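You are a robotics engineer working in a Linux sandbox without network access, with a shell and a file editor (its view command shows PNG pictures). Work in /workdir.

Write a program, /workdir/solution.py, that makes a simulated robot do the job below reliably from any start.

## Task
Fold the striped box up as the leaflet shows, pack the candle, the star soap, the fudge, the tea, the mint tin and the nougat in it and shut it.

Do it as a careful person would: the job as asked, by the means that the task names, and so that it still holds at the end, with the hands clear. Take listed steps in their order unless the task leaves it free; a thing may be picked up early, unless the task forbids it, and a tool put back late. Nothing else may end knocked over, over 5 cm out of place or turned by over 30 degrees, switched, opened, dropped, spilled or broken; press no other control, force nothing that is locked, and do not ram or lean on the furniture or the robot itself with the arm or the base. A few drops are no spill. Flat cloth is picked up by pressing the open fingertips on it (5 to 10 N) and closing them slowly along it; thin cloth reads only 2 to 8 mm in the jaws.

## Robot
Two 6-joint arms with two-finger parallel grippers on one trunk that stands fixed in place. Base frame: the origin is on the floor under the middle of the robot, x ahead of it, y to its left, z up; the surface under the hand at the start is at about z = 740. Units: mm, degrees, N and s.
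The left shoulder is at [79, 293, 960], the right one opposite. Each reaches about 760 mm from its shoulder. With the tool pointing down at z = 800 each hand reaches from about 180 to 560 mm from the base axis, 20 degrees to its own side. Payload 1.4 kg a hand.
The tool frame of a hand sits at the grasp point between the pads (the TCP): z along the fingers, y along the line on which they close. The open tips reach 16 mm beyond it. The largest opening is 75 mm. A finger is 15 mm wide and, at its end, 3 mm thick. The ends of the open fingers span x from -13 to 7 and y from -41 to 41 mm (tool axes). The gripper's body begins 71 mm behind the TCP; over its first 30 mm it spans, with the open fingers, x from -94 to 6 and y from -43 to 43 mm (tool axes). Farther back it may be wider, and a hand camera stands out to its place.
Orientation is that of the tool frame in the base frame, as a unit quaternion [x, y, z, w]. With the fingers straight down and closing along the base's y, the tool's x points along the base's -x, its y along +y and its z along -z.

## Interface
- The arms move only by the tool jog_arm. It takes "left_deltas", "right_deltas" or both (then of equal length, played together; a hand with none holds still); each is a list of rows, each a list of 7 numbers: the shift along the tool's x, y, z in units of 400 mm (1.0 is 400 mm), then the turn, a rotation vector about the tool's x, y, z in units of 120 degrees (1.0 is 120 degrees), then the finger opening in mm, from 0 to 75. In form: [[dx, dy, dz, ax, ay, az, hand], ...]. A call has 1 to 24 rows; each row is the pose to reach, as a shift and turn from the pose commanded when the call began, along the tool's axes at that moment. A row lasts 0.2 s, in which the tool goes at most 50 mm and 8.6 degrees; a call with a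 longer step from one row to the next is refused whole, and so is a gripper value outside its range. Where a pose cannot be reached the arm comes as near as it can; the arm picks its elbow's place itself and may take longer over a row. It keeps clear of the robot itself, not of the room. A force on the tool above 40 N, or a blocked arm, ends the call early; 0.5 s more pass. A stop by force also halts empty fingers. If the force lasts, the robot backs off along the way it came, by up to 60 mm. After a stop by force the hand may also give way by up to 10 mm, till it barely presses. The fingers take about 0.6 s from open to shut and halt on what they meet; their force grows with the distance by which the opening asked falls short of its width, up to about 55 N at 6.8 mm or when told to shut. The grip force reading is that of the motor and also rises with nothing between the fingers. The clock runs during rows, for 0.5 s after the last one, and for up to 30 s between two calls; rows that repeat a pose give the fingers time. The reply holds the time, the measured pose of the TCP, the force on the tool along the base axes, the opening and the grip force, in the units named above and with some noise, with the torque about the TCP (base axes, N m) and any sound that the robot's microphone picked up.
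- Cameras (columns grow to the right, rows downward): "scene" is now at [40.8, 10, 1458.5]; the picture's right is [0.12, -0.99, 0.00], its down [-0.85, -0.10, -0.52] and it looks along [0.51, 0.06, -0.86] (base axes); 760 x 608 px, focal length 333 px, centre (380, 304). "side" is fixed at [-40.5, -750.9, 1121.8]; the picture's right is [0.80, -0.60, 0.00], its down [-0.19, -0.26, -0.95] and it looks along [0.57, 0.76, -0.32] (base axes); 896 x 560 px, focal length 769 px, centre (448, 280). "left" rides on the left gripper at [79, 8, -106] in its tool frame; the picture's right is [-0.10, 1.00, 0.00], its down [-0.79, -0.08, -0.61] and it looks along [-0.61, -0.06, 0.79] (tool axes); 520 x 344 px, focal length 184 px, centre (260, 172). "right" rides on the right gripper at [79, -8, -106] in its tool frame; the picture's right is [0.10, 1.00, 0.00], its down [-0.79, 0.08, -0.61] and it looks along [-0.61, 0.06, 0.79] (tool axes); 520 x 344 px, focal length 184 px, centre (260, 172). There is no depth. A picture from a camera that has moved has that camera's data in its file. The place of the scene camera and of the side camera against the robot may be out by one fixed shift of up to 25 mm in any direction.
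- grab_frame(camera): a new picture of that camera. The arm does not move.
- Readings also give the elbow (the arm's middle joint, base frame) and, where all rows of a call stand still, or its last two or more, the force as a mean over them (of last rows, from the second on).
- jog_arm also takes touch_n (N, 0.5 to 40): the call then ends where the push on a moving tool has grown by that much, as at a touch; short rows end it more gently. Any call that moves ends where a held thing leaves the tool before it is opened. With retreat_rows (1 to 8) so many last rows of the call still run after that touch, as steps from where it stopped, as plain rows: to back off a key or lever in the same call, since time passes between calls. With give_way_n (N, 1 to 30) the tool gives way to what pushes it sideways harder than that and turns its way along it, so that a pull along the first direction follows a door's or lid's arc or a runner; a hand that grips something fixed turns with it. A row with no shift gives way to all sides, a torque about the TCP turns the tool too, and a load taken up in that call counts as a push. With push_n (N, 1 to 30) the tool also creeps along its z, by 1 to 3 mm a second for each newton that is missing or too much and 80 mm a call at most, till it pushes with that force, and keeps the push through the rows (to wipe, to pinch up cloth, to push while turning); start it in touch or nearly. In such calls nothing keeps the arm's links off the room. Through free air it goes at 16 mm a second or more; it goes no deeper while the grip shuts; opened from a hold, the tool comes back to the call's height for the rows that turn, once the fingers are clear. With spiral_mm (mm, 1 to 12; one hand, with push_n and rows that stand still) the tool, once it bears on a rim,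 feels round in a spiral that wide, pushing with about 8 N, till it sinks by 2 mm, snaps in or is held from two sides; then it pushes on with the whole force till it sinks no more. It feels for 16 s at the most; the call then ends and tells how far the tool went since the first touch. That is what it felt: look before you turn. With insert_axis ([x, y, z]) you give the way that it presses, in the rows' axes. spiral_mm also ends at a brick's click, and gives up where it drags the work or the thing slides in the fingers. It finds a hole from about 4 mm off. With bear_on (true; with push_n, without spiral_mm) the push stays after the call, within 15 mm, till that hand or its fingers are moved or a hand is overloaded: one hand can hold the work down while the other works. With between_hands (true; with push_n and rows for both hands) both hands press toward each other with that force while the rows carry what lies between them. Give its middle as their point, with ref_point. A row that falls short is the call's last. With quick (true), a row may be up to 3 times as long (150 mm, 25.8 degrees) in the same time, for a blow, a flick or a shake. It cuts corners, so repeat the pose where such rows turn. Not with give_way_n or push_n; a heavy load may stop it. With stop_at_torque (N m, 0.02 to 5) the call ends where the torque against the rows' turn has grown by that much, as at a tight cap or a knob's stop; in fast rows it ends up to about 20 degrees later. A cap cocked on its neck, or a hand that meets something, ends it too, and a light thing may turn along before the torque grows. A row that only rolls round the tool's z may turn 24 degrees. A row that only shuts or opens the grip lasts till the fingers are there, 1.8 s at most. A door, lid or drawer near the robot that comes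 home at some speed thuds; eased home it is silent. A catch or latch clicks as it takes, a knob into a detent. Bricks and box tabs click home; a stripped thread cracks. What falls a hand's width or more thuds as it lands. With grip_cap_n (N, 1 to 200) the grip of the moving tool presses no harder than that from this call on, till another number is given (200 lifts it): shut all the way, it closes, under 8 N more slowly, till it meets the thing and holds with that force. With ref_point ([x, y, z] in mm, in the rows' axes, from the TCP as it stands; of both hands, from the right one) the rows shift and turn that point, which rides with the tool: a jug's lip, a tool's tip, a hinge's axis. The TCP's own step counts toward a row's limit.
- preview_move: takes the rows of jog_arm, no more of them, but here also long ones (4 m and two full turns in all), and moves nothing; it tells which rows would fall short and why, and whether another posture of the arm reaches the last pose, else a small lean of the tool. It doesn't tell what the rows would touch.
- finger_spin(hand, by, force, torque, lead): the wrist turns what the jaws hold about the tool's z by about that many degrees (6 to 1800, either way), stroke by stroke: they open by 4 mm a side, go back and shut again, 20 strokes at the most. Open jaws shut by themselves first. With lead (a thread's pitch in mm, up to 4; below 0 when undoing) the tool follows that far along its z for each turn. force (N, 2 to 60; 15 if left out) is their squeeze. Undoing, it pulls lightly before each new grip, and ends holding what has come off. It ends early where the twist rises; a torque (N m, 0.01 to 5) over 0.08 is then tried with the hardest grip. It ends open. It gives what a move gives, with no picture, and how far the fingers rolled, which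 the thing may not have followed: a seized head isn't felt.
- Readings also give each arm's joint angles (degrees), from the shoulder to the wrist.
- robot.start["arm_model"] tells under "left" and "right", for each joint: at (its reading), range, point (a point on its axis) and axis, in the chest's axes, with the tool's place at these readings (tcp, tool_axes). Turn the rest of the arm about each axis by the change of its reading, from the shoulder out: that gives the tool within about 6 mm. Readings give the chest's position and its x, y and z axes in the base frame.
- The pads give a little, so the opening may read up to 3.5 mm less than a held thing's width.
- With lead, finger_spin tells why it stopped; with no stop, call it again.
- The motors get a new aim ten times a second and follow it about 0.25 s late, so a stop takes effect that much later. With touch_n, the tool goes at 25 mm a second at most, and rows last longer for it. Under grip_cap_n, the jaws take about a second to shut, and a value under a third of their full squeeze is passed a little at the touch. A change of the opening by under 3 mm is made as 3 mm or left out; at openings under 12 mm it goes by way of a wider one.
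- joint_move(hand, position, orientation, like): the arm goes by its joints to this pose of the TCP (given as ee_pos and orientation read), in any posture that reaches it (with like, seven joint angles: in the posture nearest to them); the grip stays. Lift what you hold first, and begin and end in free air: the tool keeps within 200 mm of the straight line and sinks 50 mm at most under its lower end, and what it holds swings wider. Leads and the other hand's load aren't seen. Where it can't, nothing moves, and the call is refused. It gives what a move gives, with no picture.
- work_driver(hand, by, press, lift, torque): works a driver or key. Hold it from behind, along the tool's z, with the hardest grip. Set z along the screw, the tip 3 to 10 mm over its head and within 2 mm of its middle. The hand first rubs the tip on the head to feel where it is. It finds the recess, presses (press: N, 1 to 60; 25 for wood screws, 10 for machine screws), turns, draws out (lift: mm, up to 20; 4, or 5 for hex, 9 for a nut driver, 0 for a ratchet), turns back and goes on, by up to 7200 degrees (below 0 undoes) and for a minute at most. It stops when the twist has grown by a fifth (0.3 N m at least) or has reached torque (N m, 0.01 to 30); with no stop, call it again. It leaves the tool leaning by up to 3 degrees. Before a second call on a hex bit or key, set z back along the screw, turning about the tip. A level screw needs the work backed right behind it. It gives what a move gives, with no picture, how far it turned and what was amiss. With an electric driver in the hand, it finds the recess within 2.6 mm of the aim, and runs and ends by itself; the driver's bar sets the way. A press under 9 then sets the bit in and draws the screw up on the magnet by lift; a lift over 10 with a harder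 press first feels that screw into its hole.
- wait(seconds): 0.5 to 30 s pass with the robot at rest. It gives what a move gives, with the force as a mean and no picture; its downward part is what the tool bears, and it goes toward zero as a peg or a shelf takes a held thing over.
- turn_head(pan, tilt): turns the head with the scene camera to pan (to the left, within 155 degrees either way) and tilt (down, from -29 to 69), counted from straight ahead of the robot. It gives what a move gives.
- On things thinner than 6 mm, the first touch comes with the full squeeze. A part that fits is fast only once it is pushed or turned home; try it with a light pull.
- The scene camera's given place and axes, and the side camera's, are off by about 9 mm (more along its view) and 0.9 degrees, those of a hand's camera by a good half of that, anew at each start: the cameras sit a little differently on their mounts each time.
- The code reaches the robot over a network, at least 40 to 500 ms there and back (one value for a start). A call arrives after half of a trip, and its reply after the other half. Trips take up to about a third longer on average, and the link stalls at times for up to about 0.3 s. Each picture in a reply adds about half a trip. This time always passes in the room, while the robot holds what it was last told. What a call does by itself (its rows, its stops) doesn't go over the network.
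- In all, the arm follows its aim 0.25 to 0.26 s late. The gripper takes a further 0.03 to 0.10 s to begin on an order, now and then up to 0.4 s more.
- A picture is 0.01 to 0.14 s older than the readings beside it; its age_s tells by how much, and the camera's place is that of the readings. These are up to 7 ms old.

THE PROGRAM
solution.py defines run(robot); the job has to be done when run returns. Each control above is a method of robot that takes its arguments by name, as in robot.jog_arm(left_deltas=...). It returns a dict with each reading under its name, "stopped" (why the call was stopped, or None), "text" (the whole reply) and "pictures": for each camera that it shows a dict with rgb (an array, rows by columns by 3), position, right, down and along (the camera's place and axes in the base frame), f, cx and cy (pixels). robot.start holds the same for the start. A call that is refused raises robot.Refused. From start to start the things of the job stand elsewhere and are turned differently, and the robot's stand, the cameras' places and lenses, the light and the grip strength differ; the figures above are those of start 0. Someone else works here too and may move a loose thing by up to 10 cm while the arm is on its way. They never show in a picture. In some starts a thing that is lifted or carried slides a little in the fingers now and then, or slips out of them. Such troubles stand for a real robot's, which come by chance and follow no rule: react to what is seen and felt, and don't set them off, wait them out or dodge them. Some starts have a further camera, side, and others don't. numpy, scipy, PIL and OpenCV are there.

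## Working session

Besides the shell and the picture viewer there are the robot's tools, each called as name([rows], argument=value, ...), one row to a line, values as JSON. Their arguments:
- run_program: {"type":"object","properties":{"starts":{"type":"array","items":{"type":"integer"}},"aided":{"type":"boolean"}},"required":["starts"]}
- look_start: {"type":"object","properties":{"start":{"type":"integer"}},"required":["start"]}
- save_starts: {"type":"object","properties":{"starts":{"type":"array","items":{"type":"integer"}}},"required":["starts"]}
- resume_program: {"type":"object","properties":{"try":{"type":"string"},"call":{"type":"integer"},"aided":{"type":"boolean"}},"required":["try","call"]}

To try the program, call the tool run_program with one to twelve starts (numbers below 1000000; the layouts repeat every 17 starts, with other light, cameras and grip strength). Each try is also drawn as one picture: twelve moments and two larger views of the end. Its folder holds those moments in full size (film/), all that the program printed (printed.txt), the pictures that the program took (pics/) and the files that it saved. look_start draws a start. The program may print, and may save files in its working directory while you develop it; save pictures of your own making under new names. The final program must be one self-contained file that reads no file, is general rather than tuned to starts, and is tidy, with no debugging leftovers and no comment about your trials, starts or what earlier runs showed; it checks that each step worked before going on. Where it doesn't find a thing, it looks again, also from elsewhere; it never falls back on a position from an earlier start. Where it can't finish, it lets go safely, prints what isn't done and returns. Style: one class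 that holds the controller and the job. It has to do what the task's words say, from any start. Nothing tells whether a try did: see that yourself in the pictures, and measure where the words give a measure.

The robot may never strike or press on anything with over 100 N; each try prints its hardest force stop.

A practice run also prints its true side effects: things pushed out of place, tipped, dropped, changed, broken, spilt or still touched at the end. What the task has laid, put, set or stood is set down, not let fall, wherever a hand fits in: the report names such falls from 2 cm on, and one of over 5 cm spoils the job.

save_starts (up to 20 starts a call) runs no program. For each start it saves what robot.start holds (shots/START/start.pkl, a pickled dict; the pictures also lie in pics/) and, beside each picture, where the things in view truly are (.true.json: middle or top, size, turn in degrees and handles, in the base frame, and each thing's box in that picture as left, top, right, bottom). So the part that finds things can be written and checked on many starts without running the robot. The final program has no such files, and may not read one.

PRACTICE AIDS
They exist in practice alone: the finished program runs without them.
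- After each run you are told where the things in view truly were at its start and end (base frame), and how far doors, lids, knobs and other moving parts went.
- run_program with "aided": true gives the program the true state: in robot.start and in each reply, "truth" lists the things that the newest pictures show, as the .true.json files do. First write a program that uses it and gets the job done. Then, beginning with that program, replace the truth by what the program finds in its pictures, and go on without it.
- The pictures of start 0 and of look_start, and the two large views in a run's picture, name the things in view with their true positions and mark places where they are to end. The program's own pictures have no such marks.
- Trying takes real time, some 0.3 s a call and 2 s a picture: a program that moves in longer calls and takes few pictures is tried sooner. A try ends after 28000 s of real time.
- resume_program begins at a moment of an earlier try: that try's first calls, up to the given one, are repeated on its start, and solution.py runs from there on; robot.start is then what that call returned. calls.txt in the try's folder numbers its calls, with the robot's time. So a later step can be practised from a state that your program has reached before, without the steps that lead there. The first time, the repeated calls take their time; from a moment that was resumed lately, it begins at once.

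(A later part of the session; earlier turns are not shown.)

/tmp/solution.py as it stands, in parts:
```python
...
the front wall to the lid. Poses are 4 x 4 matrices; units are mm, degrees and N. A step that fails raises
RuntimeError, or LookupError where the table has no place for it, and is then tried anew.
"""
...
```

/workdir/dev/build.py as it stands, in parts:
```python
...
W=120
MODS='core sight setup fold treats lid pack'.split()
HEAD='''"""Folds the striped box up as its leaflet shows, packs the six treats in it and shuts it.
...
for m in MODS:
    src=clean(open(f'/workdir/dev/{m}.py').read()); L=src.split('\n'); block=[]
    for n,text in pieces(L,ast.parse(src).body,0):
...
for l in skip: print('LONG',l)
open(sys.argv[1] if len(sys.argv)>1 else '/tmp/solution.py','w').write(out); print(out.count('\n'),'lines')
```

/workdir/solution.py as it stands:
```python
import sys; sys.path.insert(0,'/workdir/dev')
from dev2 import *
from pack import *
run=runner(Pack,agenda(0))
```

```bash
cd /workdir/dev; cat > /tmp/wr.py <<'EOF_PY'
import glob
src=set()
for m in 'core sight setup fold treats lid pack'.split(): src|=set(open(f'/workdir/dev/{m}.py').read().replace('Trouble','RuntimeError').split('\n'))
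L=open('/tmp/solution.py').read().split('\n'); last=0
for i,l in enumerate(L):
    if i>24 and l not in src:
        if i-last>1: print()
        print(l); last=i
EOF_PY
python /tmp/wr.py
```

```text
# Balls that outline an arm where it has to keep clear of the robot: in the frames of the hand, of each finger, of the
# wrist and of the forearm.

HULL = [[(x, side * y, z, r) for x, y, z, r in ((-11, 37, -79, 8), (-48, 39, -85, 4), (-87, 41, -75, 6),
                                                (89, 17, -127, 3)) for side in (1, -1)]

        [(21, 5, 17, 27), (-13, -8, 19, 32), (0, 5, -33, 40), (0, 13, -79, 31), (0, 18, -143, 34), (0, 6, -200, 35),
         (0, 0, -252, 50)]]

BALLS = np.array([(-5, 0, 8, 13), (-12, 0, -30, 24), (-26, 0, -72, 39), (-59, 0, -80, 49), (80, 0, -120, 26),
                  (35, 0, -128, 12), (-48, 0, -130, 36)], float)

FRONT_STATES = [dict(front=front, top=top, inner=inner)
                for front, top, inner in ((0, 0, 42), (32, 3, 42), (54, 2, 30), (52, 30, 76), (90, 90, 90))]

LID_STATES = [dict(back=back, lid=lid, flap=flap)
              for back, lid, flap in ((20, 2, 76), (25, 50, 70), (55, 50, 70), (82, 52, 70), (90, 90, 88))]

    return np.asarray(points, float) @ np.swapaxes(T[..., :3, :3], -1,
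                                                   -2) + (T[..., None, :3, 3] if np.ndim(points) > 1 else T[..., :3, 3])

        panels[end + " front ear"] = (side, (0, -67.2), (-1, 0), way([(92.3, -127.3), (130.5, -127.3), (141.2, -108),
                                                                      (141.2, -67.2), (92.3, -67.2)]))
        panels[end + " back ear"] = (side, (0, 67.2), (1, 0),
                                     way([(92.3, 67.2), (141.2, 67.2), (141.2, 103), (130.5, 124), (92.3, 124)]))
        panels[end + " wing"] = ("lid", (87.7 * s, 0), (0, -s), way([(87.7, 124.5), (103.9, 130.5), (118.4, 146),
                                                                     (132.5, 174.5), (132.5, 232.4), (87.7, 250)]))

        met |= (far > 0) & (edge[:, 0] * reach[..., 1] - edge[:, 1] * reach[..., 0] >
                            -0.5 * np.linalg.norm(edge, axis=1)).all(1)

    """For each cell of a grid of tolls: the least cost of getting there from the start, and the cell before it on that
    way."""

        a, b = (cells[tuple(slice(max(way * k, 0), n + min(way * k, 0)) for k, n in zip(step, toll.shape))].ravel()
                for way in (1, -1))

    """The pose that holds a treat which stands at a point, the star by two of its notches; the hand leans to its
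    camera's side."""

class BoxPacker:
    """The controller of the two arms, and the job."""

        model = robot.start["arm_model"]

        return (pose(wrist - R @ a["wrist"], R),
                np.stack([a["base"] + 0 * z, shoulder, elbow, knuckle, wrist, wrist], -2),

        return np.concatenate([turn, lift, bend - a["kink"], pitch - lift - bend + a["kink"], acos(dot(z, left)), roll],
                              -1)

        return sum((np.arange(6) <= j) * torque(middle, -9.8 * mass * UP)
                   for j, middle, mass in masses), torque(apply(T, TIP), force)

        """The command for a true pose; at the edge of its reach, or close to the robot, the hand turns about its
        fingertips as little as need be."""

            C, q = self.command(h, np.array([about(apply(T, TIP), axis, turn) @ T for turn in turns
                                             for axis in (U, V, UP, -U, -V, -UP)]), force)
            good = (self.margin(h, q) > 0.5) & (self.body_gap(self.hull(h, q, width), HULL_RADII) > room
                                                + self.caution["body"])

        """Runs lists of commanded poses, one list a hand. Raises Trouble where they are cut short."""

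                args[h + "_deltas"] = [[*map(float, D[:3, 3] / 400), *map(float, rotvec(D[:3, :3]) / 120),
                                        float(np.clip(w, 0, 75))] for D, w in deltas]

            why = reply["stopped"] or next((line for line in reply["text"].splitlines() if "out of reach" in line
                                            or "blocked" in line), None)

        """Rows through true poses in straight lines; grip and force (the push, base axes) hold for the end or for each
        pose."""

                C = self.within_reach(h, blend(last, T, share), push + share * (next_push - push),
                                      max(width, next_width))

            self.call("joint_move", hand=h, position=T[:3, 3].tolist(),
                      orientation=Rotation.from_matrix(T[:3, :3]).as_quat().tolist())

                    rgb=rgb, chroma=soft, lit=lit, card=card,
                    paler=np.clip(fine[..., 1] + 0.5 * fine[..., 0], -0.05, 0.18))

        points = points + face * CARD / 2 * np.sign(((project(view, C, points + face) - pixels)
                                                     * across).sum(1))[:, None]

        rows, best = np.arange(len(step)), np.clip((step * np.hanning(6 * reach + 1)[2 * reach:4 * reach
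                                                                                     + 1]).argmax(1), 1, 2 * reach - 1)

        result = dict(C=C, angles=angles, guess=angles, share=0, count=0, sigma=dict(free),
                      information=np.zeros((6, 6)))

            seen, now = nudge(x, pivot) @ C, {**angles,
                                              **{name: angles[name] + x[6 + i] for i, name in enumerate(free)}}

            slope = np.c_[across, -(across * local[:, :2]).sum(1)
                          / local[:, 2]] * view["f"] / local[:, 2:] @ seen[:3, :3].T

        return dict(C=nudge(x, pivot) @ C,
                    angles={**angles, **{name: angles[name] + x[6 + i] for i, name in enumerate(free)}}, guess=angles,

        """Slides and turns the box over the table to where the picture shows card inside its outline and none
        outside."""

        inside, outside = ((C[:3, 3] + rays(view, C, pixels + gap * across * view["f"] / depth) * depth)[pick]
                           for gap in (-step, step))

            score = sum(sign * sample(view["card"], project(view, C, ring @ R.T + shifts)).sum(1)
                        for sign, ring in ((1, inside), (-1, outside)))

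        card = cv2.morphologyEx((self.from_above(view, view["card"], corner, (800, 1100)) > 0).astype(np.uint8),
                                cv2.MORPH_OPEN, np.ones((7, 7)))

            patch = cv2.resize(view["rgb"][top:top + 46, left:left + 32].mean(2), None, fx=4, fy=4,
                               interpolation=cv2.INTER_CUBIC)

                    apex = np.array([left, top]) + np.array([columns[rows < rows.min() + 4].mean() + 0.5,
                                                             rows.min()]) / 4 - 0.5

        x = least_squares(misses, np.r_[self.errors, np.zeros(3 * len(self.stands))], loss="soft_l1", f_scale=2,
                          max_nfev=12).x

        shoulder = np.linalg.norm(abs(points) - self.arm["left"]["base"] - UP * np.minimum(points[..., 2:] - 960, 17),
                                  axis=-1) - 65

        """Whether a hand can take a pose, and press if that is on the table, with its arm clear of the robot and of the
        leaning leaflet."""

        return (self.margin(h, q) > margin) & (self.body_gap(balls, HULL_RADII) > margin + 2
                                               + self.caution["body"]) & (mast > 180) & (room > margin - 3)

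        """How much room there is between the two arms with the hands at these poses: as they truly stand, and as the
        robot reckons."""

            wanted = np.min([np.minimum(least + 0.2 * np.linalg.norm(tips - end, axis=-1), 20) for end, least in ends],
                            0)
            lack = np.max([wanted - self.leeway(h, paths, card, width), floor - tips[..., 2],
                           40 * ~self.reachable(h, paths, 1, max(self.grip[h], width))], 0)[:, 1:-1]

        self.move(h, ends[(np.minimum(self.gap_at(h, ends), 30) + 20 * self.reachable(h, ends, 0, self.grip[h])
                           + 0.2 * shifts[:, 2]).argmax()])

        """The pose that pinches a panel with the fingertips at a spot; spot and directions are those of the flat
        blank."""

        states = states or [{name: self.angles[name] + way * doubt} for name, doubt in asked.items() if doubt > 7
                            for way in (-1, 1)]

                farther = [self.fit(view, self.search(view, C, angles, radius, turn), angles, spread, free, pivot)
                           for angles in guesses]

        """With both arms out of the way, finds the box again, and the angles that it may have near one of these
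        states."""

        views = [place([u, v, z], stance(camera, lean, 90)) for z, lean in ((130, 0), (140, 25), (190, 0))
                 for camera in (0, 60, -60, 130, -130)

            fit = self.locate("right", doubts, 12,
                              [state for state in states if min(map(doubts.get, state)) > 9]) or fit

        """How much of the card's outline the right hand's camera sees from a pose, over its fingers; the states' panels
        count most."""
        outlines = [self.silhouette(self.optics["right"], T @ self.mount["right"], self.angles | state)
                    for state in states]
        return sum((np.isin(names, list(state)) + 0.1) @ (pixels[:, 1] < 200)
                   for state, (names, _, pixels, *_) in zip(states, outlines))

        """Maps the table's front edge, the distance from all that stands on it (free) and from all but the board
        (clear)."""
        chroma, lit = (self.from_above(view, image, MAP_CORNER, MAP_SIZE, scale=MAP_CELL)
                       for image in (view["chroma"], self.beside_arms(view)))

        taken = cv2.morphologyEx(cv2.morphologyEx(taken, cv2.MORPH_OPEN, disc(2)), cv2.MORPH_CLOSE,
                                 disc(4)) & (1 - cv2.dilate(board, disc(9)))
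        self.free, self.clear = (MAP_CELL * np.float32(distance_transform_edt(1 - mask) - distance_transform_edt(mask))
                                 for mask in (taken | board, taken))

                cv2.circle(lit, project(view, C, point).astype(int),
                           int(75 * view["f"] / max((point - C[:3, 3]) @ C[:3, 2], 100)), 0, -1)

        wood = cv2.morphologyEx(cv2.morphologyEx(wood.astype(np.uint8), cv2.MORPH_OPEN, disc(1)), cv2.MORPH_CLOSE,
                                disc(3))
        boxes = [cv2.minAreaRect(outline)
                 for outline in cv2.findContours(wood, cv2.RETR_EXTERNAL, cv2.CHAIN_APPROX_SIMPLE)[0]]

        """Points of the box as it is folded now: along the panels' rims, and at these shares of the way there from
        their middles."""

        return np.concatenate([apply(T, share * points[names == name]
                                     + (1 - share) * np.r_[np.mean(PANELS[name][3], 0), 0])

        Its high parts pass over the board; its flat ones pass under the robot's base plate, till the lid is about to be
        lifted."""

            above = [pose(UP * (85 - z)) @ T if z < 70 else T @ pose([0, 0, -40])
                     for T, z in zip((path[0], path[-1]), heights)]

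        """Stands that take the box, with a hand's hold on it and clear of other things, to a good place for the
        needs."""

        counts = [np.arange(min(low - at, 0) // 10 - 1, max(high - at, 0) // 10 + 2)
                  for at, low, high in zip(middle, (250, -420), (550, -30))]

            raise LookupError("there is no place for the box where the hands can work on it")

        return [[self.grasp(end + " side", (SIGN[end] * 126, 0), -SIGN[end] * U, camera * V,
                            {end + " side": max(self.angles[end + " side"], 60) + lead})]

            if (count > 2 or wish is None
                or np.linalg.norm(apply(self.box, MIDDLE)[:2] - wish) < 25) and (found := self.ways_here(needs, pads)):

        """The hold of the right hand that takes the box farthest along these stands, and the stands that it does
        for."""

        """Slides the blank with a fingertip, harder where the board lies on its edge, and returns where it is meant to
        go."""

        under = max(cv2.pointPolygonTest(outline, tuple(point[:2]), True)
                    for point in apply(self.box, self.card_points())) > -6

        end = max((self.board + np.roll(self.board, 1, 0)) / 2,
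                  key=lambda end: np.linalg.norm(end - middle) + 0.1 * np.linalg.norm(end - self.box[:2, 3]))

        T = self.way("left", [[inv(self.box) @ place(spot, stance(along + turn, lean, outward), (-3.5, 0, 16))]
                              for lean in (0, 10, 20, 30) for turn in (0, 180)])

        stuck = lambda lean: lean + np.degrees(np.arcsin(min(sin(start) + inset / length * sin(lean),
                                                             max(sin(70), sin(start)))))

        self.go(h, lift @ down, force=-UP * force, grip=width - (BITE if start < 40 else 2),
                rest=4 if start < 40 else 1, grip_cap_n=squeeze)

        pushes = [self.box[:3, :3] @ (out * sin(lean / 3) - UP * cos(lean / 3))
                  * np.interp(lean, (12, 42), (force, 0.85 * force)) for lean, _ in turns]

            self.go(h, [lift @ T for T in path[part]], force=pushes[part], grip=grips[part],
                    rest=1 if most or part.stop < count else 8)

            self.go(h, [lift @ T for T in path[count:]], force=[-UP * 14] * 8, grip=widths[count:], rest=1,
                    grip_cap_n=20)

        self.go(h, [lift @ T for T in path[-2::-2] + [hand(0, 73)]], force=-UP * 4,
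                grip=[min(w + 8, 75) for w in widths[-2::-2]] + [75], grip_cap_n=200)

        return [[about(crease - out * inset, np.cross(out, UP), roll)
                 @ place(crease + out * (reach - inset), aim(-UP, camera))
                 for inset, reach, roll in ((15, 36, 0), (15, 25, 42), (60, 10, 42), (60, 10, 42), (60, 36, 0))]
                for camera in cameras]

        """Strokes a panel up from the table till it stays at the wanted angle; the last stroke takes it to the angle
        most."""

            way, *_ = self.bring([("right", self.stroke_ways(crease, out, cameras)), *later],
                                 [crease + out * (length * cos(self.angles[name]) + 8)])

                self.pry(end + " side", U * SIGN[end] * 91, U * SIGN[end], 52, (V, -V), 54, 130, 42,
                         [("right", self.side_holds(end))])

        spots = [(52 * cos(start) + 14, 30)] + [(38 * cos(angle), 38 * sin(angle))
                                                for angle in (70, 90, 110, 130, 143, 151)]

        return [[place(out * (91 + u) + UP * (z + CARD), stance(camera, lean * share, 180), tip)
                 for (u, z), share in zip(spots, (1, 1, 1, 0.7, 0.4, 0.4, 0.4))]

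        """While the left hand holds the blank down, the right one folds each side over far enough that it stays
        upright."""

        return [[self.grasp(name, spot, -s * U, -s * SIGN[row] * V, {name: turn, end + " side": side})
                 for turn in np.linspace(self.angles[name] + lead, most, 20)]

        """For the left hand, as it pushes the front wall up to the ears, takes the inner wall over them and straddles
        both:

        stages = [(34, 50, 22, 0), (44, 55, 22, 0), (54, 60, 22, 20), (65, 63, 20, 40), (74, 65, 16, 46),
                  (80, 68, 12, 46), (80, 80, 8, 46),
                  (80, 92, 4, 46), (80, 104, 0, 42), (80, 116, 0, 36), (81, 128, 0, 31), (83, 140, 0, 25),
                  (86, 152, 0, 19), (89, 164, 0, 14)]

                   np.array([0, sin(front + bend) * (bend < 100), cos(front + bend)])
                   * np.interp(front + bend, (90, 160), (0, 3.5)))

        return [((8, 82), 45, 70, 0 * UP), ((-15, 80), 45, 70, V), ((-37, 79), 45, 70, 2 * V),
                ((-26, 58), 30, 46, 2 * V - UP)] + course[-5:]

        return [place([52, -69.5 - out, up], rot("y", 22) @ stance(0, lean, 90), (0, -width / 2 - 1.5, 16))
                for (out, up), lean, width, _ in self.roll_course()]

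        lifts = [[self.grasp("inner", (0, -160), V, U, dict(front=front, top=0, inner=55 - 0.45 * front), tilt)
                  for front in np.linspace(0, 68, 13)] for tilt in (0, 12, 22)]

        _, hold, _ = self.bring([("left", [roll], self.base_holds()[0][0]), ("right", self.base_holds()),
                                 ("right", self.lock_ways(), roll[-1])])

        self.angles.update(FRONT_STATES[-1]
                           | dict.fromkeys(("near side", "far side", "near front ear", "far front ear"), 90))

        return [[place([-60, v - 2, 52], stance(*turn), (-2.5, 0, 16))]
                for turn in ((80, 20, 300), (60, 15, 270), (60, 30, 270))]

        """The left hand squeezes both walls together while the right one presses on their top, till both tabs have
        clicked."""

                self.go("right", T, force=-UP * min(force, self.load["right"] @ -UP + 35 - self.force("right")[2]),
                        rest=1)

        self.calibrate([("right", post)
                        for post in ((330, -380, 170, 270), (300, -260, 150, 180), (340, -140, 130, 100))]
                       + [("left", post) for post in ((320, 60, 170, 90, 10, 270), (300, 0, 140, 170, 20, 300),
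                                                      (400, -40, 130, 60, 25, 315))])

        self.bring([("right", self.stroke_ways(out * 91, out, (V, -V))), ("right", self.side_holds(self.first_side()))],
                   [out * 151], (385, -255))
        self.calibrate([("left", post) for post in ((330, -110, 80, 40, 38, 305), (420, -60, 80, 215, 38, 315),
                                                    (400, 90, 170, 100), (330, -90, 90, 125, 18, 305))]
                       + [("right", post) for post in ((380, -120, 80, 180, 30, 90), (280, -150, 70, 95, 25, 180),
                                                       (420, -220, 70, 270, 35, 0),
                                                       (360, -380, 80, 180, 25, 270), (290, -300, 70, 270, 20, 180),
                                                       (430, -260, 60, 100))])

        """With the left hand on the front wall, takes the box to where the right one can go one of the ways, and
        returns that.

        ways = [[self.grasp(name, (s * 124, 221), -V, -s * U, {name: turn}, -s * tilt)
                 for turn in np.linspace(self.angles[name], most, 22)] for tilt in (25, 15, 35, 9)]

        except LookupError:

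        self.tow(later=self.shut_needs() + [("left", [self.drop_way(name, lean) for lean in (20, 32)])
                                            for name in TREATS])

        """Up from behind the lid, over, and down till the wings are in and the rear finger stands behind the back
        wall."""

        stops = [(back, lid, 120, 45, 0), (back / 2 + 45, lid, 120, 45, 0), (90, lid, 118, 35, 0),
                 (90, max(lid, 40), 118, 35, 0),

                ("right", [[self.lid_pose(*stage) for stage in self.lid_course()]
                           + [self.lid_pose(90, 90, 70, 14, 75)]])]

        self.go("right", [self.lid_pose(*stage) for stage in np.linspace((90, 77, 68, 25, 75), (90, 90, 70, 14, 75),
                                                                         6)], force=-UP * 6, rest=3)

        mask = ((colour > treat.low)
                & (colour < treat.high)).all(2) & (light > treat.light * self.tint[view["camera"]][1])

            outline = max(cv2.findContours(cv2.morphologyEx(top, cv2.MORPH_CLOSE, disc(2)), cv2.RETR_EXTERNAL,
                                           cv2.CHAIN_APPROX_NONE)[0], key=len)[:, 0]

            if miss < best[0] and min(np.linalg.norm(middle - centre)
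                                      for centre in (self.board.mean(0), self.box[:2, 3])) < 260:

        """From above down into a treat's place in the box; or into the roomiest one, if another treat has come to lie
        there."""
        packed = KDTree([1000 * V] + [apply(inv(self.box), find.foot) for other, find in self.treats.items()
                                      if other != name and self.in_box(find.foot)])

                if others.query(fingertips)[0].min() > spare and all(self.reachable("left", P)
                                                                     for P in take + [self.box @ P for P in put]):

                    self.move(h, self.hand(h), force=[0 * UP], grip=self.state[h + "_width"] + opening, rest=4,
                              grip_cap_n=200)

        """Does a step; after trouble it lets go, looks at which of these states the box is in, and does the step
        anew."""

                print(f"Trouble: {trouble}")
                self.allowance += 7 * isinstance(trouble, LookupError)

            yield f"fold the {end} front ear", partial(self.fold_front_ear,
                                                       end), swung(end + " front ear") + [{end + " side": 65}]

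            yield f"crease the {end} wing", partial(self.crease_wing, end), [dict(back=35) | state
                                                                             for state in swung(end + " wing")]
        yield "crease the flap", self.crease_flap, [dict(back=back) | state for state in swung("flap")
                                                    for back in (18, 35)]

def run(robot):
    BoxPacker(robot).work()
```

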